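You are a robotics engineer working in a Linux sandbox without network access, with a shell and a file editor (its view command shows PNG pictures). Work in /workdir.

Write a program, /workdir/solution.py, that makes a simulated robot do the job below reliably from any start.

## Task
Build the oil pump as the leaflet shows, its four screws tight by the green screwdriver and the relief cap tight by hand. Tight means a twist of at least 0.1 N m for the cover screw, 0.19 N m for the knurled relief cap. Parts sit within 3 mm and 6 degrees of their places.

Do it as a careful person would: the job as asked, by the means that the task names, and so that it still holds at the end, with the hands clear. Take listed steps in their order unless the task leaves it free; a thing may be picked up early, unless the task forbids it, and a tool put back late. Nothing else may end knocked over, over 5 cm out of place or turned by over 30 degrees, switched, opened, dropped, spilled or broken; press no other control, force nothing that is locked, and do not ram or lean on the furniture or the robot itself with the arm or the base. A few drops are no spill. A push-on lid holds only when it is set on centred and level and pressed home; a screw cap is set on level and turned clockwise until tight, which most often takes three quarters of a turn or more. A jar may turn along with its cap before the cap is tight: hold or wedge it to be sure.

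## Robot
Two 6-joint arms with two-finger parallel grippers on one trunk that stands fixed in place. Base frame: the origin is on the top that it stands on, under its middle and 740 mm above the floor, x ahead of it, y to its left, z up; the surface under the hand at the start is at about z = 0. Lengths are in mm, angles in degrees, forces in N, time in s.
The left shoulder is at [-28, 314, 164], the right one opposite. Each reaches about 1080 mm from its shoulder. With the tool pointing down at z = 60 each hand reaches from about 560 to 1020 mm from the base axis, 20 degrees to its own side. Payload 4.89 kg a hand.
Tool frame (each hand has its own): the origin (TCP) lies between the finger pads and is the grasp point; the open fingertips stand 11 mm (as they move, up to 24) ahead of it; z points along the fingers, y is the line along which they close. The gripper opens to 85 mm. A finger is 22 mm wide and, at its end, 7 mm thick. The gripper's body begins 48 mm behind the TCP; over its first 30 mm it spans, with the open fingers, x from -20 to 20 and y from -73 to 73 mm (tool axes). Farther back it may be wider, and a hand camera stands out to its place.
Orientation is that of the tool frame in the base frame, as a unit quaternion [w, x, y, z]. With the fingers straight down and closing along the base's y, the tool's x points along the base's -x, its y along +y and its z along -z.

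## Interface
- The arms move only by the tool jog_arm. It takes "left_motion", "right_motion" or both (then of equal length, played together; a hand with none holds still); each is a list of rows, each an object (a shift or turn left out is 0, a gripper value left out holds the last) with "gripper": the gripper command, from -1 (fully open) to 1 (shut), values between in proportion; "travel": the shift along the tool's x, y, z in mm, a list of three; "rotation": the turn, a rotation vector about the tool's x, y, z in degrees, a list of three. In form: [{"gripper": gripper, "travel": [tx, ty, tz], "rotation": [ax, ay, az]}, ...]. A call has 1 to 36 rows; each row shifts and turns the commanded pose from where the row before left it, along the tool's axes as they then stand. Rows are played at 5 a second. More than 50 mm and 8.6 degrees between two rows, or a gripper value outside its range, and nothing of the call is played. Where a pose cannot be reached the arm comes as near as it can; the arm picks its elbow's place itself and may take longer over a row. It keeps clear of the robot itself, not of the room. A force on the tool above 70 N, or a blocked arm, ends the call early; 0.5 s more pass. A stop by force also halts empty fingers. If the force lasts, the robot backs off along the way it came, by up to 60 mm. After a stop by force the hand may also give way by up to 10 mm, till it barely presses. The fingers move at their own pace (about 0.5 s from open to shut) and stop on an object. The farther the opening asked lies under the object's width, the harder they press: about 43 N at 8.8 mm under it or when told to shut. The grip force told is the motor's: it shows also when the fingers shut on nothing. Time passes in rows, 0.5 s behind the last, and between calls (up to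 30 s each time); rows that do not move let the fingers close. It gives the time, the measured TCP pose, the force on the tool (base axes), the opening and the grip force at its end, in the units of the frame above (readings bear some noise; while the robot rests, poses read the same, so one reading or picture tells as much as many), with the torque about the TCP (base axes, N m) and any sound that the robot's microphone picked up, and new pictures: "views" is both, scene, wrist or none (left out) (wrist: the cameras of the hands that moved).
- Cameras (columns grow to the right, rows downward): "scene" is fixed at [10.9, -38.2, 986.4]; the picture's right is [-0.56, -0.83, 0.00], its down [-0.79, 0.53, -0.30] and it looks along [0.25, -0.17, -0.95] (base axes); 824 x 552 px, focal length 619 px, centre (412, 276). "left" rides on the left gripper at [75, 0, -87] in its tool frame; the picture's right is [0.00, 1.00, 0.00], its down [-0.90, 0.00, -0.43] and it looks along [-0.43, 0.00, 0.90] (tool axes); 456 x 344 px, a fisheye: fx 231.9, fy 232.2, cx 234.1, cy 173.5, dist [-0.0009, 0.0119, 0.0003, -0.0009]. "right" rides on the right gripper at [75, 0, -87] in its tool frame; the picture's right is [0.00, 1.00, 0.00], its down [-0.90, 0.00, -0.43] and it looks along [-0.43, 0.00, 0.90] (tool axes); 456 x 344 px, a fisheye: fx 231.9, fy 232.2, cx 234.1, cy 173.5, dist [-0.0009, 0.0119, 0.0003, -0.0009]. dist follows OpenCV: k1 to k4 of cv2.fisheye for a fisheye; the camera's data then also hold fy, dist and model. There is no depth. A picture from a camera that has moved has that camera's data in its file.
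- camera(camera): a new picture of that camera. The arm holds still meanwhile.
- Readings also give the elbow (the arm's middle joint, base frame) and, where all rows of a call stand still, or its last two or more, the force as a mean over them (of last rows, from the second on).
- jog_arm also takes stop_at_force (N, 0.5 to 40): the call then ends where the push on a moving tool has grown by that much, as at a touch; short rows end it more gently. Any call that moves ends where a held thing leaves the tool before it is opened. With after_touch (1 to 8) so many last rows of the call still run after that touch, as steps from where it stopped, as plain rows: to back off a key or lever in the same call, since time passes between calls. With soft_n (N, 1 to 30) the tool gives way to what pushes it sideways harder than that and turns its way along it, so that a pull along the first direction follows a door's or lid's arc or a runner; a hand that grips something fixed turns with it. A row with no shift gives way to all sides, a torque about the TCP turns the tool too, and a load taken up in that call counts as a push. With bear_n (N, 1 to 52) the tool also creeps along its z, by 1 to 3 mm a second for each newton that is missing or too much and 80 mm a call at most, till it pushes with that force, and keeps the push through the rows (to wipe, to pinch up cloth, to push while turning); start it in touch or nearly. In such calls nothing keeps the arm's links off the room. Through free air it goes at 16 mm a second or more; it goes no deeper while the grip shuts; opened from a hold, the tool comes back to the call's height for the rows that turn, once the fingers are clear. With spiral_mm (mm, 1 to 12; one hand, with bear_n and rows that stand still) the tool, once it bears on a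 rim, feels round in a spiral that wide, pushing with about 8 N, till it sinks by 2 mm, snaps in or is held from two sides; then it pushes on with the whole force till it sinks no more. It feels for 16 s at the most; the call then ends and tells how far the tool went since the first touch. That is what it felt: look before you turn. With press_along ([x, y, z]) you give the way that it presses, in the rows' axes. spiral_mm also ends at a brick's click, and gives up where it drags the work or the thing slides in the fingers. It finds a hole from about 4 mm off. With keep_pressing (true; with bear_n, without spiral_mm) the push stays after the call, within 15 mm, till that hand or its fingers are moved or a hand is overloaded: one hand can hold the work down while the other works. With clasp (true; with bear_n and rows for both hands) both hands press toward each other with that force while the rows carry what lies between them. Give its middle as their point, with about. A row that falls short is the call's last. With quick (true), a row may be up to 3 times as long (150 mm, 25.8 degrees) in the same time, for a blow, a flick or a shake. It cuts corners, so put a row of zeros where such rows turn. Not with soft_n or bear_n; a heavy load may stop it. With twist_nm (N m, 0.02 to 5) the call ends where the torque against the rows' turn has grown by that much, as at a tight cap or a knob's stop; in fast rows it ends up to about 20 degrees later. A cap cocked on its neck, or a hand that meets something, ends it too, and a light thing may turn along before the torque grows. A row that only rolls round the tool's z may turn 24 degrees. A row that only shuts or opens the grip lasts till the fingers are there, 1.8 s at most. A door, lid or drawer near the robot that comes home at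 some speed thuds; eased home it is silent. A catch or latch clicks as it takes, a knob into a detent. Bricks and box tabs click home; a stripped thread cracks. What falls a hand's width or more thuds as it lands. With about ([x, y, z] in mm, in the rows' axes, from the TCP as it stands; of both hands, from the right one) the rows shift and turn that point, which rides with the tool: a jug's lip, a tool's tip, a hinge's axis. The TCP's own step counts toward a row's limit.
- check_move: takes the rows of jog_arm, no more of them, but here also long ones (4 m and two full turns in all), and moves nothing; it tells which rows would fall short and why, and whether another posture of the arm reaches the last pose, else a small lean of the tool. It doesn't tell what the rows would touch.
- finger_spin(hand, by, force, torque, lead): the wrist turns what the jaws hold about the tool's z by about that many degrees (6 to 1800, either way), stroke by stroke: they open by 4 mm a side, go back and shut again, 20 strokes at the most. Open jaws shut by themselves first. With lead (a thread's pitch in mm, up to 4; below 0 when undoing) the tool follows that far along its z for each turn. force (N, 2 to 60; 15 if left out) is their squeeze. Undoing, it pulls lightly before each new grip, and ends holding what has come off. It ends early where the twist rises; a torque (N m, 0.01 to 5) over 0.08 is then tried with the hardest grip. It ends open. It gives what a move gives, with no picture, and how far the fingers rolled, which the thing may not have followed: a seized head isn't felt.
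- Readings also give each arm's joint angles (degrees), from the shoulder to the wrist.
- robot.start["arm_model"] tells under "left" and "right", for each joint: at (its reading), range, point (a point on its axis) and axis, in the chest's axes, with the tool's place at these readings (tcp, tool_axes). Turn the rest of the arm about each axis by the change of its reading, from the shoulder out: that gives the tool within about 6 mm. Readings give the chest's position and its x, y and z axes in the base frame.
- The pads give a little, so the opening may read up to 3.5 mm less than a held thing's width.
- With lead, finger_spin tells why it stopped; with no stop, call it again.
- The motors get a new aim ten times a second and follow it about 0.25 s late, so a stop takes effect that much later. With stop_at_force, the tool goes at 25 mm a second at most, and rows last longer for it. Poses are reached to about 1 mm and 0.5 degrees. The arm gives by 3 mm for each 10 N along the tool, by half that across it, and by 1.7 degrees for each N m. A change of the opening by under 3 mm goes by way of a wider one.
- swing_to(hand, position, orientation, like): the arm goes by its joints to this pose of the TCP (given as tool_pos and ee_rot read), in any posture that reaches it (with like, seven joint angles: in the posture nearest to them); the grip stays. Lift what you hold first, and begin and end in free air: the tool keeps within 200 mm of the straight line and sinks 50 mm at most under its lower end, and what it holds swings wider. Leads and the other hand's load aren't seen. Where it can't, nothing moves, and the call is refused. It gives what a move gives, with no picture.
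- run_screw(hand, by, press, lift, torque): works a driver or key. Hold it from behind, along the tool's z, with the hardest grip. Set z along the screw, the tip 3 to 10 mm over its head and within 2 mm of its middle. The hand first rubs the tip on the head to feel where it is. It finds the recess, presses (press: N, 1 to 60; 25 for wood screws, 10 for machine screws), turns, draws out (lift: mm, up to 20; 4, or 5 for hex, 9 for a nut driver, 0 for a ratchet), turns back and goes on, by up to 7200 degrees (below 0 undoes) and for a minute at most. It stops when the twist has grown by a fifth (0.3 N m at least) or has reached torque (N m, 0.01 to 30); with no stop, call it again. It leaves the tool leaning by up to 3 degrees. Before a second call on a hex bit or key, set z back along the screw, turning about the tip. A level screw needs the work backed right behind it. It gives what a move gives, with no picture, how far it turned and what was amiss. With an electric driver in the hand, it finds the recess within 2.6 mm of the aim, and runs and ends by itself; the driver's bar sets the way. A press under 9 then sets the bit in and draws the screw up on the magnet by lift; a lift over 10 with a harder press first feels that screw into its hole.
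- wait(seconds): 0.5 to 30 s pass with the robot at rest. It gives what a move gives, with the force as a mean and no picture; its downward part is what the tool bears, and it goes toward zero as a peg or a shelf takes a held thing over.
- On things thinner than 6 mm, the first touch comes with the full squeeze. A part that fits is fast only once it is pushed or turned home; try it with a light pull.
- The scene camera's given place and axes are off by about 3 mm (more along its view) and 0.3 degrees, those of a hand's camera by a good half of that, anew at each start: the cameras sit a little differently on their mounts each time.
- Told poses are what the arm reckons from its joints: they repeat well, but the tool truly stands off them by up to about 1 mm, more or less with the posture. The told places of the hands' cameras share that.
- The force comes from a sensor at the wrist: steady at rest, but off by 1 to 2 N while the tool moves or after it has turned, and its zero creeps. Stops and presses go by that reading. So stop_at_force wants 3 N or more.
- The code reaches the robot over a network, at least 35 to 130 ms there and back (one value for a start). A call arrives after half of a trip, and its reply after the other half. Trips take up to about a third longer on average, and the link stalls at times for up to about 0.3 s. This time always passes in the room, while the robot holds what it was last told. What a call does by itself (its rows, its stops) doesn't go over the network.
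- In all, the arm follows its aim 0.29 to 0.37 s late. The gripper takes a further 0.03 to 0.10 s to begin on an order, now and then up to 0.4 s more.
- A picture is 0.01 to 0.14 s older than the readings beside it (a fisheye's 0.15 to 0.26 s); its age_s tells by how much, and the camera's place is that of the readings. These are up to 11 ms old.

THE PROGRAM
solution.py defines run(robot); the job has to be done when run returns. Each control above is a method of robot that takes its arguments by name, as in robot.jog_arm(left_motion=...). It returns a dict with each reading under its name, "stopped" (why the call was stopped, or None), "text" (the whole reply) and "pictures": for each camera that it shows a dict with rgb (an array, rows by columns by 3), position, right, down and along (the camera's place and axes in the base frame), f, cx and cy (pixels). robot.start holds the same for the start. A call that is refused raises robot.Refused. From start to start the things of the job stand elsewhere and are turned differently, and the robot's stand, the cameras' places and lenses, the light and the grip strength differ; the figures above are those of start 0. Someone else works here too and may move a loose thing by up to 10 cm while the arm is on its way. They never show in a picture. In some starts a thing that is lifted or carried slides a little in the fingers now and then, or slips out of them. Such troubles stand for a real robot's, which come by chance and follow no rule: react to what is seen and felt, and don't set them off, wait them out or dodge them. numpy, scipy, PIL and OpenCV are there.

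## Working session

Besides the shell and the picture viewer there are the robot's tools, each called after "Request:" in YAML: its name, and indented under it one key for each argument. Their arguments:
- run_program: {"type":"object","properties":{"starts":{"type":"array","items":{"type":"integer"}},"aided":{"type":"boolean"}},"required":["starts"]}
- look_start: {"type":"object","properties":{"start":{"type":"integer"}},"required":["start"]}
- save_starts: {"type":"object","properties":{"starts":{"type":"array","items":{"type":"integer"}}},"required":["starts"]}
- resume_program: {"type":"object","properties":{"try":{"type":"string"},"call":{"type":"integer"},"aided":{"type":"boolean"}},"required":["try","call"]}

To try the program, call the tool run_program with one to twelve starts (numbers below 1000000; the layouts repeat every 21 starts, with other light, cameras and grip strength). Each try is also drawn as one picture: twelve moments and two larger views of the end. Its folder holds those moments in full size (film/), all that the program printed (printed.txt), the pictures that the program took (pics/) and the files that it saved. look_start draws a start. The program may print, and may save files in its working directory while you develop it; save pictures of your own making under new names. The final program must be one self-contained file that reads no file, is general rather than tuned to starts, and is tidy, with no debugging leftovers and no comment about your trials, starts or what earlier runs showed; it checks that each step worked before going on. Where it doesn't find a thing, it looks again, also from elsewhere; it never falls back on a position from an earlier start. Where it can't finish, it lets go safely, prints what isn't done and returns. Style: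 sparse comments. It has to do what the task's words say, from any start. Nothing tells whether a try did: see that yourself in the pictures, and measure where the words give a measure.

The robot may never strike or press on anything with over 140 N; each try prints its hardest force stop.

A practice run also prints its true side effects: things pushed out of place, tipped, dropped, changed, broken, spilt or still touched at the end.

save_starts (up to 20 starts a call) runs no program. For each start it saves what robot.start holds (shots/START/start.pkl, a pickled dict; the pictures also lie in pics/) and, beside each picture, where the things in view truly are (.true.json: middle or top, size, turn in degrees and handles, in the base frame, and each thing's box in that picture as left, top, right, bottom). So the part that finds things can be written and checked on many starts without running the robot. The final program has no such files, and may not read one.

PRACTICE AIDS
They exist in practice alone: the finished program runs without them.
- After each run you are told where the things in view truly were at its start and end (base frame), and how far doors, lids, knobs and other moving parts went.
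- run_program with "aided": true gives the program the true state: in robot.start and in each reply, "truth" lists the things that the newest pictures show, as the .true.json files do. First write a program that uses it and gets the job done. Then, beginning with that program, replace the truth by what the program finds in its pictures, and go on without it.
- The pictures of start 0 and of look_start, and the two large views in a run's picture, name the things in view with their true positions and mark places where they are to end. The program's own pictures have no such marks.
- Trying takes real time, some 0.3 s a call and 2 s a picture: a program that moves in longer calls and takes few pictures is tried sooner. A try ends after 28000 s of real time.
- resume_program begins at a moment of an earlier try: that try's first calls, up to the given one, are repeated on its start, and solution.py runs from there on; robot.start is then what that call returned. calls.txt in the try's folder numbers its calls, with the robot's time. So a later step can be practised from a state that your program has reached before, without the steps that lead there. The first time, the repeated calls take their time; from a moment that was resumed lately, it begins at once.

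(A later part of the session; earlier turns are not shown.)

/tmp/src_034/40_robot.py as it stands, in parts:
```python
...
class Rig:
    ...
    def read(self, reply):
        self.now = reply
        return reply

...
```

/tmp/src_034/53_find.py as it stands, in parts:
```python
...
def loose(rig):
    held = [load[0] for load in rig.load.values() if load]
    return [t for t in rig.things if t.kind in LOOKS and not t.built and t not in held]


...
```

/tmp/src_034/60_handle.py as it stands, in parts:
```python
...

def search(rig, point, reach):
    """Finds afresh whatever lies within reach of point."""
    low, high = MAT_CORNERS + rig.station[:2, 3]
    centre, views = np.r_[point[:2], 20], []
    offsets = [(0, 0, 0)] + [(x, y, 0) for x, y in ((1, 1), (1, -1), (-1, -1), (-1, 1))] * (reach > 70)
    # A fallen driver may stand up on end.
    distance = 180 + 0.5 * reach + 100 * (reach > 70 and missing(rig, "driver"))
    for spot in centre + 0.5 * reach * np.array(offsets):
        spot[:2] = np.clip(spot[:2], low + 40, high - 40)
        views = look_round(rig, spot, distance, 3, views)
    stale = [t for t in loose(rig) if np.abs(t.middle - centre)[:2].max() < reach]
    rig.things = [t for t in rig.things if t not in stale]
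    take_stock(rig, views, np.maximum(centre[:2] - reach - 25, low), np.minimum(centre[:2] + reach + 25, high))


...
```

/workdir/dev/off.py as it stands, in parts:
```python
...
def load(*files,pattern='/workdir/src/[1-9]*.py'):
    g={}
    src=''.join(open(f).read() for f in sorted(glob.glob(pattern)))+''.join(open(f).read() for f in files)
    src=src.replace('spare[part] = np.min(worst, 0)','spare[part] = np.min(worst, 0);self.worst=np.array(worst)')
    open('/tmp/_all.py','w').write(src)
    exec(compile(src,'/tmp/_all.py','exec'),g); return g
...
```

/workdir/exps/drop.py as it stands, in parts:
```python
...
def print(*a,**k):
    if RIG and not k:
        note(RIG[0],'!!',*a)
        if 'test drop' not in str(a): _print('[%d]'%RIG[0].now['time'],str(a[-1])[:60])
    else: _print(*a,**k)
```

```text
truly, at the end (base frame, mm): dowel pin middle [300.0, -532.0, 37.0], turned -76.0 degrees; gear housing middle [300.0, -488.0, 37.0], turned -90.0 degrees; long-shafted drive gear middle [300.0, -471.0, 51.0], turned -148.0 degrees; pump cover middle [300.0, -487.0, 52.0], turned 90.0 degrees; bronze bush middle [300.0, -471.0, 57.0], turned 129.0 degrees; bronze bush middle [300.0, -503.0, 57.0], turned -4.0 degrees; relief piston middle [427.0, -596.0, 11.0], turned -59.0 degrees; relief spring middle [356.0, -493.0, 13.0], turned -9.0 degrees; cover screw middle [320.0, -444.0, 42.0], turned 117.0 degrees; cover screw middle [280.0, -444.0, 42.0], turned 173.0 degrees; cover screw middle [280.0, -530.0, 42.0], turned 161.0 degrees; cover screw middle [320.0, -530.0, 42.0], turned 106.0 degrees; knurled relief cap middle [369.0, -576.0, 19.0], turned -18.0 degrees; green cross screwdriver middle [456.0, -730.0, 15.0], turned -74.0 degrees; oil pump leaflet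 middle [616.0, -525.0, 133.0], turned -90.0 degrees; clear rocker cover middle [450.0, 418.0, 43.0], turned -90.0 degrees
setback: the screw is not known to be tight: the bit has found no recess
Traceback (most recent call last):
  File "solution.py", line 2500, in run
    while todo and persist(rig, todo[0][1]):
                   ~~~~~~~^^^^^^^^^^^^^^^^^
  File "solution.py", line 2479, in persist
    if action(rig, attempt):
       ~~~~~~^^^^^^^^^^^^^^
  File "solution.py", line 2467, in <lambda>
    + [("put the screwdriver back", lambda rig, _: return_driver(rig))] + fitting(VALVE)
                                                   ~~~~~~~~~~~~~^^^^^
  File "solution.py", line 2389, in return_driver
    set_down(rig, "right", rig.driver_home)
    ~~~~~~~~^^^^^^^^^^^^^^^^^^^^^^^^^^^^^^^
  File "solution.py", line 1841, in set_down
    recover(rig, part, part.middle, (max(45, 0.6 * part.radius), 130))
    ~~~~~~~^^^^^^^^^^^^^^^^^^^^^^^^^^^^^^^^^^^^^^^^^^^^^^^^^^^^^^^^^^^
  File "solution.py", line 1695, in recover
    search(rig, point, reach)
    ~~~~~~^^^^^^^^^^^^^^^^^^^
  File "solution.py", line 1679, in search
    offsets = [(0, 0, 0)] + [(x, y, 0) for x, y in ((1, 1), (1, -1), (-1, -1), (-1, 1))] * (reach > 70)
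                            ~~~~~~~~~~~~~~~~~~~~~~~~~~~~~~~~~~~~~~~~~~~~~~~~~~~~~~~~~~~~~^~~~~~~~~~~~~~
TypeError: can't multiply sequence by non-int of type 'numpy.bool'

start 60: the program crashed; ended at 2204 s after 803 calls; force stops 0; side effects: none; picture: runs/034_start60/film.png
truly, at the start (base frame, mm): dowel pin middle [210.0, -610.0, 25.0], turned -90.0 degrees; dowel pin middle [210.0, -648.0, 25.0], turned -90.0 degrees; gear housing middle [396.0, -161.0, 9.0], turned 24.0 degrees; long-shafted drive gear middle [53.0, -260.0, 34.0], turned 179.0 degrees; black idler gear middle [149.0, -149.0, 26.0], turned 7.0 degrees; pump cover middle [387.0, -376.0, 6.0], turned -80.0 degrees; bronze bush middle [253.0, -144.0, 10.0], turned 31.0 degrees; bronze bush middle [315.0, -360.0, 10.0], turned -138.0 degrees; relief piston middle [323.0, -640.0, 7.0], turned -93.0 degrees; relief spring middle [198.0, -772.0, 13.0], turned 94.0 degrees; cover screw middle [326.0, -698.0, 20.0], turned 107.0 degrees; cover screw middle [231.0, -781.0, 20.0], turned -93.0 degrees; cover screw middle [97.0, -731.0, 20.0], turned 57.0 degrees; knurled relief cap middle [369.0, -500.0, 19.0], turned 11.0 degrees; cartridge filter leaflet middle [574.0, 88.0, 133.0], turned -90.0 degrees; new filter element middle [287.0, -47.0, 47.0], turned -90.0 degrees
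truly, at the end (base frame, mm): dowel pin middle [250.0, -483.0, 37.0], turned -79.0 degrees; gear housing middle [250.0, -438.0, 37.0], turned -91.0 degrees; long-shafted drive gear middle [250.0, -421.0, 51.0], turned -135.0 degrees; black idler gear middle [250.0, -453.0, 43.0], turned -99.0 degrees; pump cover middle [250.0, -437.0, 52.0], turned -91.0 degrees; bronze bush middle [250.0, -453.0, 57.0], turned 111.0 degrees; bronze bush middle [250.0, -422.0, 57.0], turned -139.0 degrees; relief piston middle [323.0, -640.0, 7.0], turned -93.0 degrees; relief spring middle [198.0, -772.0, 13.0], turned 94.0 degrees; cover screw middle [230.0, -480.0, 42.0], turned 66.0 degrees; cover screw middle [270.0, -394.0, 42.0], turned 16.0 degrees; cover screw middle [230.0, -394.0, 42.0], turned 76.0 degrees; cover screw middle [270.0, -480.0, 42.0], turned 43.0 degrees; knurled relief cap middle [369.0, -500.0, 19.0], turned 11.0 degrees; green cross screwdriver middle [384.0, -689.0, 15.0], turned -89.0 degrees; oil pump leaflet middle [544.0, -464.0, 133.0], turned -89.0 degrees
setback: the screw is not known to be tight: the driver has shifted
Traceback (most recent call last):
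  File "solution.py", line 2500, in run
    while todo and persist(rig, todo[0][1]):
                   ~~~~~~~^^^^^^^^^^^^^^^^^
  File "solution.py", line 2479, in persist
    if action(rig, attempt):
       ~~~~~~^^^^^^^^^^^^^^
  File "solution.py", line 2467, in <lambda>
    + [("put the screwdriver back", lambda rig, _: return_driver(rig))] + fitting(VALVE)
                                                   ~~~~~~~~~~~~~^^^^^
  File "solution.py", line 2389, in return_driver
    set_down(rig, "right", rig.driver_home)
    ~~~~~~~~^^^^^^^^^^^^^^^^^^^^^^^^^^^^^^^
  File "solution.py", line 1841, in set_down
    recover(rig, part, part.middle, (max(45, 0.6 * part.radius), 130))
    ~~~~~~~^^^^^^^^^^^^^^^^^^^^^^^^^^^^^^^^^^^^^^^^^^^^^^^^^^^^^^^^^^^
  File "solution.py", line 1695, in recover
    search(rig, point, reach)
    ~~~~~~^^^^^^^^^^^^^^^^^^^
  File "solution.py", line 1679, in search
    offsets = [(0, 0, 0)] + [(x, y, 0) for x, y in ((1, 1), (1, -1), (-1, -1), (-1, 1))] * (reach > 70)
                            ~~~~~~~~~~~~~~~~~~~~~~~~~~~~~~~~~~~~~~~~~~~~~~~~~~~~~~~~~~~~~^~~~~~~~~~~~~~
TypeError: can't multiply sequence by non-int of type 'numpy.bool'

start 61: the program crashed; ended at 2197 s after 945 calls; force stops 0; side effects: none; picture: runs/034_start61/film.png
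truly, at the start (base frame, mm): dowel pin middle [260.0, -360.0, 25.0], turned -90.0 degrees; dowel pin middle [260.0, -398.0, 25.0], turned -90.0 degrees; gear housing middle [405.0, -98.0, 9.0], turned 159.0 degrees; long-shafted drive gear middle [319.0, 84.0, 34.0], turned -19.0 degrees; black idler gear middle [176.0, 2.0, 17.0], turned -95.0 degrees; pump cover middle [176.0, -128.0, 6.0], turned 40.0 degrees; bronze bush middle [148.0, 43.0, 10.0], turned 83.0 degrees; bronze bush middle [443.0, 8.0, 10.0], turned 135.0 degrees; relief piston middle [263.0, -542.0, 11.0], turned 63.0 degrees; relief spring middle [163.0, -258.0, 13.0], turned -152.0 degrees; cover screw middle [372.0, -287.0, 20.0], turned 50.0 degrees; cover screw middle [357.0, -353.0, 20.0], turned -37.0 degrees; cover screw middle [396.0, -475.0, 20.0], turned -8.0 degrees; cover screw middle [223.0, -521.0, 20.0], turned -29.0 degrees; knurled relief cap middle [386.0, -237.0, 19.0], turned 145.0 degrees; oil pump leaflet middle [621.0, -253.0, 133.0], turned -90.0 degrees
truly, at the end (base frame, mm): dowel pin middle [300.0, -232.0, 37.0], turned -75.0 degrees; gear housing middle [300.0, -188.0, 37.0], turned 90.0 degrees; long-shafted drive gear middle [300.0, -171.0, 51.0], turned -64.0 degrees; black idler gear middle [300.0, -203.0, 43.0], turned 117.0 degrees; pump cover middle [301.0, -188.0, 52.0], turned 90.0 degrees; bronze bush middle [301.0, -203.0, 57.0], turned 69.0 degrees; bronze bush middle [300.0, -171.0, 57.0], turned 157.0 degrees; relief piston middle [263.0, -542.0, 11.0], turned 63.0 degrees; relief spring middle [163.0, -258.0, 13.0], turned -152.0 degrees; cover screw middle [280.0, -230.0, 42.0], turned -131.0 degrees; cover screw middle [320.0, -230.0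, 42.0], turned 102.0 degrees; knurled relief cap middle [386.0, -237.0, 19.0], turned 145.0 degrees; green cross screwdriver middle [470.0, -403.0, 15.0], turned -83.0 degrees; oil pump leaflet middle [621.0, -253.0, 133.0], turned -90.0 degrees; filter bowl middle [315.0, 338.0, 78.0], turned -90.0 degrees; cartridge filter leaflet middle [624.0, 338.0, 133.0], turned -90.0 degrees
setback: the screw is not known to be tight: the bit has found no recess
Traceback (most recent call last):
  File "solution.py", line 2500, in run
    while todo and persist(rig, todo[0][1]):
                   ~~~~~~~^^^^^^^^^^^^^^^^^
  File "solution.py", line 2479, in persist
    if action(rig, attempt):
       ~~~~~~^^^^^^^^^^^^^^
  File "solution.py", line 2467, in <lambda>
    + [("put the screwdriver back", lambda rig, _: return_driver(rig))] + fitting(VALVE)
                                                   ~~~~~~~~~~~~~^^^^^
  File "solution.py", line 2389, in return_driver
    set_down(rig, "right", rig.driver_home)
    ~~~~~~~~^^^^^^^^^^^^^^^^^^^^^^^^^^^^^^^
  File "solution.py", line 1841, in set_down
    recover(rig, part, part.middle, (max(45, 0.6 * part.radius), 130))
    ~~~~~~~^^^^^^^^^^^^^^^^^^^^^^^^^^^^^^^^^^^^^^^^^^^^^^^^^^^^^^^^^^^
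  File "solution.py", line 1695, in recover
    search(rig, point, reach)
    ~~~~~~^^^^^^^^^^^^^^^^^^^
  File "solution.py", line 1679, in search
    offsets = [(0, 0, 0)] + [(x, y, 0) for x, y in ((1, 1), (1, -1), (-1, -1), (-1, 1))] * (reach > 70)
                            ~~~~~~~~~~~~~~~~~~~~~~~~~~~~~~~~~~~~~~~~~~~~~~~~~~~~~~~~~~~~~^~~~~~~~~~~~~~
TypeError: can't multiply sequence by non-int of type 'numpy.bool'

start 62: the program crashed; ended at 2160 s after 839 calls; force stops 0; side effects: none; picture: runs/034_start62/film.png
truly, at the start (base frame, mm): gear housing middle [413.0, -327.0, 9.0], turned 2.0 degrees; long-shafted drive gear middle [219.0, -223.0, 34.0], turned 119.0 degrees; black idler gear middle [296.0, -447.0, 26.0], turned -130.0 degrees; pump cover middle [173.0, -511.0, 6.0], turned -32.0 degrees; bronze bush middle [396.0, -625.0, 10.0], turned 145.0 degrees; bronze bush middle [406.0, -475.0, 10.0], turned 78.0 degrees; relief piston middle [128.0, -672.0, 11.0], turned -142.0 degrees; relief spring middle [388.0, -805.0, 13.0], turned 125.0 degrees; cover screw middle [175.0, -686.0, 20.0], turned 56.0 degrees; knurled relief cap middle [483.0, -533.0, 19.0], turned 134.0 degrees; cartridge filter leaflet middle [624.0, -12.0, 133.0], turned -90.0 degrees; filter bowl middle [315.0, -12.0, 78.0], turned -90.0 degrees; new filter element middle [337.0, -148.0, 47.0], turned -90.0 degrees; new bypass valve middle [263.0, -148.0, 20.0], turned -90.0 degrees; green cross screwdriver middle [437.0, -793.0, 15.0], turned -90.0 degrees; scrap tray middle [325.0, 132.0, 15.0], turned -90.0 degrees
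truly, at the end (base frame, mm): dowel pin middle [300.0, -582.0, 37.0], turned -79.0 degrees; gear housing middle [300.0, -538.0, 37.0], turned -90.0 degrees; long-shafted drive gear middle [300.0, -522.0, 51.0], turned 123.0 degrees; black idler gear middle [300.0, -553.0, 43.0], turned 5.0 degrees; pump cover middle [299.0, -538.0, 52.0], turned -90.0 degrees; bronze bush middle [300.0, -522.0, 57.0], turned 146.0 degrees; bronze bush middle [299.0, -553.0, 57.0], turned -53.0 degrees; relief piston middle [128.0, -672.0, 11.0], turned -142.0 degrees; relief spring middle [388.0, -805.0, 13.0], turned 125.0 degrees; cover screw middle [320.0, -495.0, 42.0], turned -36.0 degrees; cover screw middle [280.0, -494.0, 42.0], turned -66.0 degrees; cover screw middle [320.0, -580.0, 42.0], turned 147.0 degrees; cover screw middle [280.0, -581.0, 42.0], turned -146.0 degrees; knurled relief cap middle [483.0, -533.0, 19.0], turned 134.0 degrees; green cross screwdriver middle [440.0, -792.0, 15.0], turned -90.0 degrees; oil pump leaflet middle [628.0, -542.0, 133.0], turned -89.0 degrees
setback: the drive is not where it was
setback: the idler does not go in
setback: the cover sits askew in the fingers
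setback: stopped on the way: stopped in row 2 (right hand): the held thing left the tool; the commanded pose is now the measured one
setback: the fingers did not shut on the bush
Traceback (most recent call last):
  File "solution.py", line 2500, in run
    while todo and persist(rig, todo[0][1]):
                   ~~~~~~~^^^^^^^^^^^^^^^^^
  File "solution.py", line 2479, in persist
    if action(rig, attempt):
       ~~~~~~^^^^^^^^^^^^^^
  File "solution.py", line 2467, in <lambda>
    + [("put the screwdriver back", lambda rig, _: return_driver(rig))] + fitting(VALVE)
                                                   ~~~~~~~~~~~~~^^^^^
  File "solution.py", line 2389, in return_driver
    set_down(rig, "right", rig.driver_home)
    ~~~~~~~~^^^^^^^^^^^^^^^^^^^^^^^^^^^^^^^
  File "solution.py", line 1841, in set_down
    recover(rig, part, part.middle, (max(45, 0.6 * part.radius), 130))
    ~~~~~~~^^^^^^^^^^^^^^^^^^^^^^^^^^^^^^^^^^^^^^^^^^^^^^^^^^^^^^^^^^^
  File "solution.py", line 1695, in recover
    search(rig, point, reach)
    ~~~~~~^^^^^^^^^^^^^^^^^^^
  File "solution.py", line 1679, in search
    offsets = [(0, 0, 0)] + [(x, y, 0) for x, y in ((1, 1), (1, -1), (-1, -1), (-1, 1))] * (reach > 70)
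                            ~~~~~~~~~~~~~~~~~~~~~~~~~~~~~~~~~~~~~~~~~~~~~~~~~~~~~~~~~~~~~^~~~~~~~~~~~~~
TypeError: can't multiply sequence by non-int of type 'numpy.bool'

start 63: the program crashed; ended at 1921 s after 756 calls; force stops 0; side effects: none; picture: runs/034_start63/film.png
truly, at the start (base frame, mm): dowel pin middle [260.0, -360.0, 25.0], turned -90.0 degrees; dowel pin middle [260.0, -398.0, 25.0], turned -90.0 degrees; gear housing middle [129.0, 46.0, 9.0], turned 29.0 degrees; long-shafted drive gear middle [312.0, -109.0, 25.0], turned -15.0 degrees; black idler gear middle [145.0, -109.0, 26.0], turned -109.0 degrees; pump cover middle [456.0, -123.0, 6.0], turned 92.0 degrees; bronze bush middle [179.0, -239.0, 10.0], turned -152.0 degrees; bronze bush middle [159.0, -193.0, 10.0], turned -88.0 degrees; relief piston middle [213.0, -443.0, 7.0], turned 92.0 degrees; relief spring middle [169.0, -321.0, 13.0], turned -52.0 degrees; cover screw middle [394.0, -302.0, 20.0], turned -45.0 degrees; cover screw middle [388.0, -344.0, 20.0], turned 72.0 degrees; cover screw middle [500.0, -369.0, 20.0], turned 130.0 degrees; cover screw middle [303.0, -527.0, 20.0], turned 136.0 degrees; knurled relief cap middle [482.0, -263.0, 19.0], turned -134.0 degrees; oil pump leaflet middle [624.0, -162.0, 133.0], turned -89.0 degrees
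truly, at the end (base frame, mm): dowel pin middle [300.0, -232.0, 37.0], turned -79.0 degrees; gear housing middle [301.0, -187.0, 37.0], turned -90.0 degrees; long-shafted drive gear middle [300.0, -171.0, 51.0], turned 79.0 degrees; black idler gear middle [300.0, -203.0, 43.0], turned -95.0 degrees; pump cover middle [301.0, -187.0, 52.0], turned 90.0 degrees; bronze bush middle [301.0, -203.0, 57.0], turned -136.0 degrees; bronze bush middle [301.0, -171.0, 57.0], turned -74.0 degrees; relief piston middle [213.0, -443.0, 7.0], turned 92.0 degrees; relief spring middle [169.0, -321.0, 13.0], turned -52.0 degrees; cover screw middle [280.0, -230.0, 42.0], turned 157.0 degrees; cover screw middle [280.0, -144.0, 42.0], turned -16.0 degrees; cover screw middle [320.0, -144.0, 42.0], turned 29.0 degrees; cover screw middle [320.0, -230.0, 42.0], turned 87.0 degrees; knurled relief cap middle [482.0, -263.0, 19.0], turned -134.0 degrees; green cross screwdriver middle [450.0, -413.0, 15.0], turned -87.0 degrees; oil pump leaflet middle [624.0, -162.0, 133.0], turned -89.0 degrees
setback: the housing is not where it was
Traceback (most recent call last):
  File "solution.py", line 2500, in run
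    while todo and persist(rig, todo[0][1]):
                   ~~~~~~~^^^^^^^^^^^^^^^^^
  File "solution.py", line 2479, in persist
    if action(rig, attempt):
       ~~~~~~^^^^^^^^^^^^^^
  File "solution.py", line 2467, in <lambda>
    + [("put the screwdriver back", lambda rig, _: return_driver(rig))] + fitting(VALVE)
                                                   ~~~~~~~~~~~~~^^^^^
  File "solution.py", line 2389, in return_driver
    set_down(rig, "right", rig.driver_home)
    ~~~~~~~~^^^^^^^^^^^^^^^^^^^^^^^^^^^^^^^
  File "solution.py", line 1841, in set_down
    recover(rig, part, part.middle, (max(45, 0.6 * part.radius), 130))
    ~~~~~~~^^^^^^^^^^^^^^^^^^^^^^^^^^^^^^^^^^^^^^^^^^^^^^^^^^^^^^^^^^^
  File "solution.py", line 1695, in recover
    search(rig, point, reach)
    ~~~~~~^^^^^^^^^^^^^^^^^^^
  File "solution.py", line 1679, in search
    offsets = [(0, 0, 0)] + [(x, y, 0) for x, y in ((1, 1), (1, -1), (-1, -1), (-1, 1))] * (reach > 70)
                            ~~~~~~~~~~~~~~~~~~~~~~~~~~~~~~~~~~~~~~~~~~~~~~~~~~~~~~~~~~~~~^~~~~~~~~~~~~~
TypeError: can't multiply sequence by non-int of type 'numpy.bool'

start 64: the program crashed; ended at 2012 s after 761 calls; force stops 0; side effects: none; picture: runs/034_start64/film.png
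truly, at the start (base frame, mm): dowel pin middle [260.0, -360.0, 25.0], turned -90.0 degrees; dowel pin middle [260.0, -398.0, 25.0], turned -90.0 degrees; gear housing middle [387.0, 5.0, 9.0], turned -87.0 degrees; long-shafted drive gear middle [474.0, -257.0, 34.0], turned 18.0 degrees; black idler gear middle [165.0, -4.0, 26.0], turned -138.0 degrees; pump cover middle [444.0, -133.0, 6.0], turned -54.0 degrees; bronze bush middle [141.0, -100.0, 10.0], turned 114.0 degrees; bronze bush middle [495.0, 58.0, 10.0], turned 111.0 degrees; relief piston middle [377.0, -317.0, 11.0], turned -133.0 degrees; relief spring middle [207.0, -256.0, 13.0], turned 159.0 degrees; cover screw middle [373.0, -359.0, 20.0], turned -39.0 degrees; cover screw middle [383.0, -549.0, 20.0], turned -56.0 degrees; cover screw middle [393.0, -277.0, 20.0], turned 126.0 degrees; cover screw middle [346.0, -524.0, 20.0], turned -90.0 degrees; knurled relief cap middle [399.0, -232.0, 19.0], turned -23.0 degrees; oil pump leaflet middle [621.0, -201.0, 133.0], turned -89.0 degrees
truly, at the end (base frame, mm): dowel pin middle [300.0, -232.0, 37.0], turned -75.0 degrees; gear housing middle [300.0, -187.0, 37.0], turned -90.0 degrees; long-shafted drive gear middle [300.0, -171.0, 51.0], turned 34.0 degrees; black idler gear middle [300.0, -203.0, 43.0], turned 165.0 degrees; pump cover middle [300.0, -187.0, 52.0], turned -90.0 degrees; bronze bush middle [300.0, -203.0, 57.0], turned 131.0 degrees; bronze bush middle [301.0, -171.0, 57.0], turned 97.0 degrees; relief piston middle [377.0, -317.0, 11.0], turned -133.0 degrees; relief spring middle [207.0, -256.0, 13.0], turned 159.0 degrees; cover screw middle [280.0, -230.0, 42.0], turned -144.0 degrees; cover screw middle [320.0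, -230.0, 42.0], turned -161.0 degrees; cover screw middle [320.0, -144.0, 42.0], turned 5.0 degrees; cover screw middle [280.0, -144.0, 42.0], turned -29.0 degrees; knurled relief cap middle [399.0, -232.0, 19.0], turned -23.0 degrees; green cross screwdriver middle [455.0, -410.0, 15.0], turned -98.0 degrees; oil pump leaflet middle [621.0, -201.0, 133.0], turned -89.0 degrees
setback: stopped on the way: stopped in row 1 (right hand): the held thing left the tool; the commanded pose is now the measured one
setback: the screw is not known to be tight: the bit has found no recess
Traceback (most recent call last):
  File "solution.py", line 2500, in run
    while todo and persist(rig, todo[0][1]):
                   ~~~~~~~^^^^^^^^^^^^^^^^^
  File "solution.py", line 2479, in persist
    if action(rig, attempt):
       ~~~~~~^^^^^^^^^^^^^^
  File "solution.py", line 2467, in <lambda>
    + [("put the screwdriver back", lambda rig, _: return_driver(rig))] + fitting(VALVE)
                                                   ~~~~~~~~~~~~~^^^^^
  File "solution.py", line 2389, in return_driver
    set_down(rig, "right", rig.driver_home)
    ~~~~~~~~^^^^^^^^^^^^^^^^^^^^^^^^^^^^^^^
  File "solution.py", line 1841, in set_down
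    recover(rig, part, part.middle, (max(45, 0.6 * part.radius), 130))
    ~~~~~~~^^^^^^^^^^^^^^^^^^^^^^^^^^^^^^^^^^^^^^^^^^^^^^^^^^^^^^^^^^^
  File "solution.py", line 1695, in recover
    search(rig, point, reach)
    ~~~~~~^^^^^^^^^^^^^^^^^^^
  File "solution.py", line 1679, in search
    offsets = [(0, 0, 0)] + [(x, y, 0) for x, y in ((1, 1), (1, -1), (-1, -1), (-1, 1))] * (reach > 70)
                            ~~~~~~~~~~~~~~~~~~~~~~~~~~~~~~~~~~~~~~~~~~~~~~~~~~~~~~~~~~~~~^~~~~~~~~~~~~~
TypeError: can't multiply sequence by non-int of type 'numpy.bool'
```

```bash
cd /workdir; python3 - <<'E'
p='src/60_handle.py';s=open(p).read()
old=s[s.index("def search(rig, point, reach):"):s.index("    stale = [t for t in loose(rig) if np.abs(t.middle - centre)")]
print(old)
E
grep -n "\] \* (\|) \* (.*[<>=]\|\] \* bool" src/*.py; cat dev/clean.py; cat runs/034_start53/calls.txt | sed -n 1,5p; ls runs/034_start53 runs/034_start53/pics | head -20
```

```text
def search(rig, point, reach):
    """Finds afresh whatever lies within reach of point."""
    low, high = MAT_CORNERS + rig.station[:2, 3]
    centre, views = np.r_[point[:2], 20], []
    offsets = [(0, 0, 0)] + [(x, y, 0) for x, y in ((1, 1), (1, -1), (-1, -1), (-1, 1))] * (reach > 70)
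    # A fallen driver may stand up on end.
    distance = 180 + 0.5 * reach + 100 * (reach > 70 and missing(rig, "driver"))
    for spot in centre + 0.5 * reach * np.array(offsets):
        spot[:2] = np.clip(spot[:2], low + 40, high - 40)
        views = look_round(rig, spot, distance, 3, views)

src/40_robot.py:226:            self.run_to(hand, links(hand, a + marks[:, None] * (b - a))[0])
src/45_grasp.py:48:                for across in [8 * c ** 0.5] * (lean > 20) + [0, -6] * (lean > 40):
src/50_view.py:49:        return self.centre + self.focal * p[..., :2] * (spread / r)[..., None]
src/53_find.py:119:        fits["sheen"] = np.maximum(fits["sheen"], fits["mirror"] * (angle(view.eye - plane, Z) < 15))
src/53_find.py:192:    return [np.array(group) for group in groups + [[DOWN]] * (kind in ("bush", "screw"))]
src/53_find.py:320:    return max(found, key=lambda part: worth(part) * (1 - 0.03 * sunk(rig, part)), default=None)
src/53_find.py:390:    bulk = cv2.GaussianBlur(np.maximum(best, 0), (0, 0), 3) * (best > 0.4)
src/53_find.py:400:    seen = np.max([-evidence(rig, v, plane, ())[1] * (sharpness(v, plane) > 0.15) for v in views], 0)
src/54_lines.py:27:        dashes.append(points[shown, None] + [[-1], [1]] * directions[shown, None] * (0.6 + thing.radius / 70))
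src/60_handle.py:41:    offsets = [(0, 0, 0)] + [(x, y, 0) for x, y in ((1, 1), (1, -1), (-1, -1), (-1, 1))] * (reach > 70)
src/60_handle.py:321:    size = (part.high - part.low) * (part.high - part.low == (part.high - part.low).max())
src/65_fit.py:45:    remedies, meshings = [], [12, -24] * (seat.kind == "idler")
src/65_fit.py:61:        twists = [{"twist": 18}] * (seat.kind == "idler") + [{"twist": 1.5}] * (seat.kind in PLATES)
src/65_fit.py:80:        tips = turn(Y, lean) @ DOWN @ shift(x=11 * np.sign(lean) * (abs(lean) > 5), z=-fingertip(opening))
src/70_driver.py:209:    aside = carry(turn(Z, 120 * attempt), 1.0 * X) * (attempt > 1)
"""rebuild views from the pics of a clean run"""
exec(open('/workdir/dev/lg.py').read())
import json,os
CAMT=pose(CAMERA,np.column_stack([Y,np.cross(GAZE,Y),GAZE]))
def clean_log(run,station):
    fs=sorted(glob.glob(f'/workdir/runs/{run}/pics/*_*.png'),key=lambda f:int(os.path.basename(f).split('_')[0]))
    out=[];state={h:links(h,PARKS[h][0])[0][0] for h in HANDS}
    for f in fs:
        n,h=os.path.basename(f)[:-4].split('_')
        if int(n)==0: continue
        pic=json.load(open(f[:-3]+'json'));pic['rgb']=cv2.imread(f)[...,::-1].copy()
        R=Rotation.from_matrix(np.column_stack([pic[k] for k in('right','down','along')])).as_matrix()
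        state={**{h:links(h,PARKS[h][0] if h=='left' else PARKS[h][3])[0][0] for h in HANDS},h:pose(pic['position'],R)@inv(CAMT)}
        now={'time':0}
        for s in HANDS:
            T=state[s];x,y,z,w=Rotation.from_matrix(T[:3,:3]).as_quat()
            now.update({s+'_ee_rot':[w,x,y,z],s+'_tool_pos':T[:3,3],s+'_finger_gap':85,s+'_joint angles':np.insert(np.nan_to_num(joints(s,T)[0]),2,0)})
        out.append(dict(n=int(n),pic=pic,hand=h,now=now,truth=None,tag='',station=shift(*station),mount={s:pose() for s in HANDS},opening={},aim={},things=[],load=dict.fromkeys(HANDS)))
    r=rig_of(out[0]);vs=[view_of(l) for l in out[:8]];calibrate(r,vs)
    things=[('trunk',pose()),('pole',POLE.T)]+[(k,r.station) for k in('base','gear rack','pin rack','neighbour')]+[('leaflet',r.station@shift(*at)@LEAN) for at in((228,-10),(227.5,525))]
    for l in out: l.update(station=r.station,mount=r.mount,things=[(k,T,False,0) for k,T in things])
    return out
def build(r,n):
    for s in (PUMP+VALVE)[:n]:
        t=Thing(s.kind,r.station@shift(s.x,s.y,s.z));t.built=True;r.things.append(t)
def sheet_of(vs,things,centre=None,half=60,s=4):
    ims=[overlay(g,v,things,centre,half=half,s=s) for v in vs[:6]];ims+=[ims[0]*0]*(6-len(ims))
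    cv2.imwrite('/tmp/o.png',np.vstack([np.hstack(ims[:3]),np.hstack(ims[3:6])])[...,::-1])
CASES={41:('032_start41',(300,-537),5,(314,360),'cover'),47:('032_start47',(300,-487),1,(208,240),'dowel'),50:('032_start50',(300,-587),12,(701,740),'driver')}
def case(n,span=None):
    run,st,nb,sp,kind=CASES[n];span=span or sp
    f=f'/tmp/clean{n}.pkl'
    if not os.path.exists(f): pickle.dump(clean_log(run,st),open(f,'wb'))
    L=[l for l in pickle.load(open(f,'rb')) if span[0]<=l['n']<span[1]]
    r=rig_of(L[-1]);build(r,nb)
    return r,[view_of(l) for l in L],kind
1 2.8 s jog_arm
2 3.9 s jog_arm
3 5.0 s wait
4 5.0 s camera
5 8.4 s jog_arm
runs/034_start53:
calls.txt
film
film.png
pics
printed.txt
solution.py

runs/034_start53/pics:
000_left.json
000_left.png
000_right.json
000_right.png
000_scene.json
000_scene.png
004_right.json
004_right.png
010_right.json
010_right.png
014_right.json
```

View /workdir/runs/034_start53/film.png

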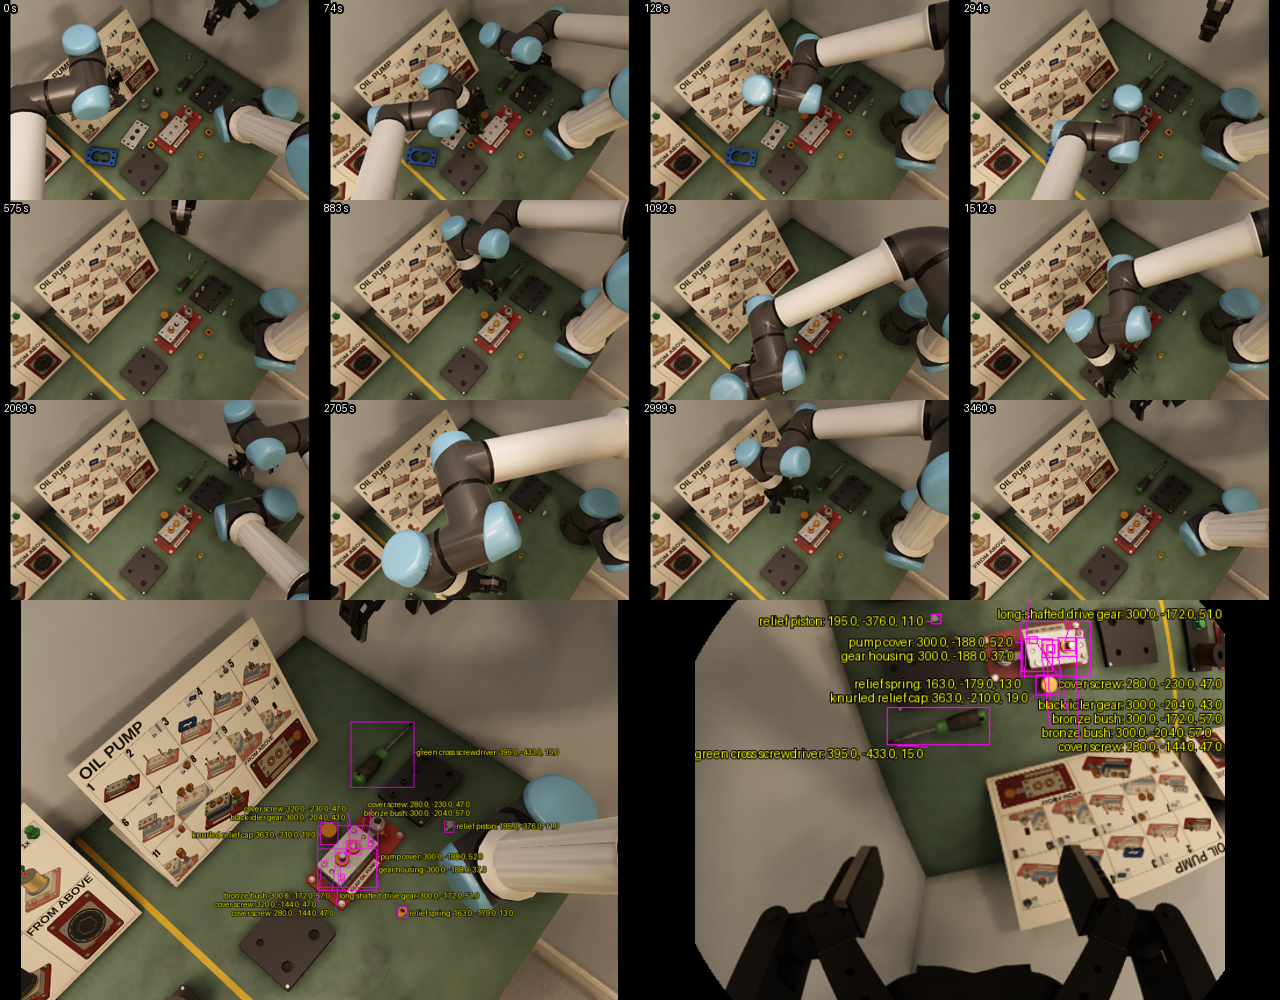

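```bash
cd /workdir; awk '$2>740 && $2<1000 {printf "%s:%s:%s ", $1,$2,substr($4,1,3)} END{print ""}' runs/034_start53/calls.txt; cat runs/034_start53/printed.txt | head -3; python3 - <<'E'
import json,glob,os,numpy as np
for f in sorted(glob.glob('/workdir/runs/034_start53/pics/*.json'),key=lambda f:int(os.path.basename(f).split('_')[0])):
    n=int(os.path.basename(f).split('_')[0])
    if 330<n<480:
        j=json.load(open(f));print(os.path.basename(f),np.round(j['position']),np.round(j['along'],2))
E
```

```text
413:740.6:jog 414:746.1:jog 415:747.0:jog 416:748.4:jog 417:749.7:jog 418:750.6:jog 419:751.8:jog 420:753.1:jog 421:754.4:jog 422:757.8:jog 423:758.9:jog 424:759.8:jog 425:763.0:jog 426:768.5:jog 427:769.8:jog 428:770.9:wai 429:771.0:cam 430:772.5:jog 431:775.0:jog 432:776.3:jog 433:777.2:jog 434:779.1:jog 435:785.7:jog 436:788.3:jog 437:789.4:wai 438:789.5:cam 439:791.8:jog 440:793.5:jog 441:795.4:jog 442:797.1:jog 443:814.0:jog 444:815.3:jog 445:817.0:jog 446:827.5:jog 447:828.9:jog 448:829.8:jog 449:831.1:jog 450:832.4:jog 451:833.3:jog 452:834.9:jog 453:836.2:jog 454:837.3:jog 455:839.6:jog 456:840.7:jog 457:841.6:jog 458:845.4:jog 459:846.4:jog 460:847.7:jog 461:848.8:wai 462:848.9:cam 463:850.2:jog 464:852.7:jog 465:854.0:jog 466:855.5:jog 467:856.8:jog 468:857.8:jog 469:860.6:jog 470:862.2:jog 471:863.2:wai 472:863.3:cam 473:868.6:jog 474:869.7:wai 475:869.8:cam 476:872.4:jog 477:873.5:wai 478:873.6:cam 479:882.7:jog 480:883.8:wai 481:883.9:cam 482:887.4:jog 483:888.5:wai 484:888.5:cam 485:894.7:jog 486:895.8:wai 487:895.9:cam 488:905.6:jog 489:906.7:wai 490:906.8:cam 491:910.3:jog 492:911.4:wai 493:911.5:cam 494:917.8:jog 495:918.9:wai 496:919.0:cam 497:921.7:jog 498:922.8:wai 499:922.8:cam 500:932.9:jog 501:939.6:jog 502:940.7:wai 503:940.8:cam 504:948.1:jog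 505:951.7:jog 506:952.8:wai 507:952.9:cam 508:956.4:jog 509:963.8:jog 510:965.5:jog 511:966.6:wai 512:966.7:cam 513:974.1:jog 514:978.7:jog 515:979.8:wai 516:979.9:cam 517:983.9:jog 518:989.4:jog 519:991.1:jog 520:992.2:wai 521:992.3:cam 522:996.0:jog 523:997.1:wai 524:997.2:cam 525:999.8:jog 
setback: the screw is not in its seat
setback: the fingers did not shut on the screw
setback: the screw cannot be reached
341_right.json [ 326. -166.  188.] [-0.    0.43 -0.9 ]
350_right.json [ 278. -243.  224.] [ 0.11  0.41 -0.9 ]
369_left.json [ 172. -194.  186.] [ 0.11 -0.41 -0.9 ]
377_left.json [ 262. -137.  223.] [ 0.21 -0.37 -0.9 ]
395_left.json [ 282. -295.  190.] [ 0.22 -0.37 -0.9 ]
404_left.json [318. -69. 242.] [ 0.   -0.43 -0.9 ]
425_left.json [ 339. -324.  191.] [-0.11 -0.41 -0.9 ]
433_left.json [ 299. -155.  242.] [-0.11 -0.42 -0.9 ]
451_left.json [ 300. -429.  172.] [-0.61  0.   -0.79]
459_left.json [ 362. -191.  224.] [-0.53  0.3  -0.79]
478_right.json [ 457. -368.  152.] [-0.01 -0.76 -0.65]
```

```bash
cd /workdir; python3 - <<'E'
import json,glob,os,numpy as np,cv2
calls=[l.split() for l in open('/workdir/runs/034_start53/calls.txt')]
cams=[c for c in calls if c[-1]=='camera']
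fs=[f for f in sorted(glob.glob('/workdir/runs/034_start53/pics/*.png'),key=lambda f:int(os.path.basename(f).split('_')[0])) if not os.path.basename(f).startswith('000')]
print(len(cams),len(fs))
ims=[]
for c,f in zip(cams,fs):
    if 425<int(c[0])<480:
        j=json.load(open(f[:-3]+'json'));print(c,os.path.basename(f),np.round(j['position']),np.round(j['along'],2))
        im=cv2.imread(f);im=cv2.resize(im[60:344,60:400],None,fx=1.7,fy=1.7,interpolation=cv2.INTER_CUBIC);cv2.putText(im,c[0],(5,20),0,.6,(0,255,255),2);ims.append(im)
ims=ims[:6]
cv2.imwrite('/tmp/o.png',np.vstack([np.hstack(ims[:3]),np.hstack(ims[3:6])]))
E
```

```text
432 432
['429', '771.0', 's', 'camera'] 478_right.png [ 457. -368.  152.] [-0.01 -0.76 -0.65]
['438', '789.5', 's', 'camera'] 488_right.png [ 240. -151.  203.] [ 0.53 -0.54 -0.65]
['462', '848.9', 's', 'camera'] 513_right.png [ 277. -167.  229.] [ 0.24 -0.35 -0.9 ]
['472', '863.3', 's', 'camera'] 523_right.png [ 421. -214.  194.] [-0.54 -0.18 -0.82]
['475', '869.8', 's', 'camera'] 526_right.png [ 304. -331.  193.] [ 0.18  0.54 -0.82]
['478', '873.6', 's', 'camera'] 529_right.png [ 400. -293.  194.] [-0.38  0.43 -0.82]
```

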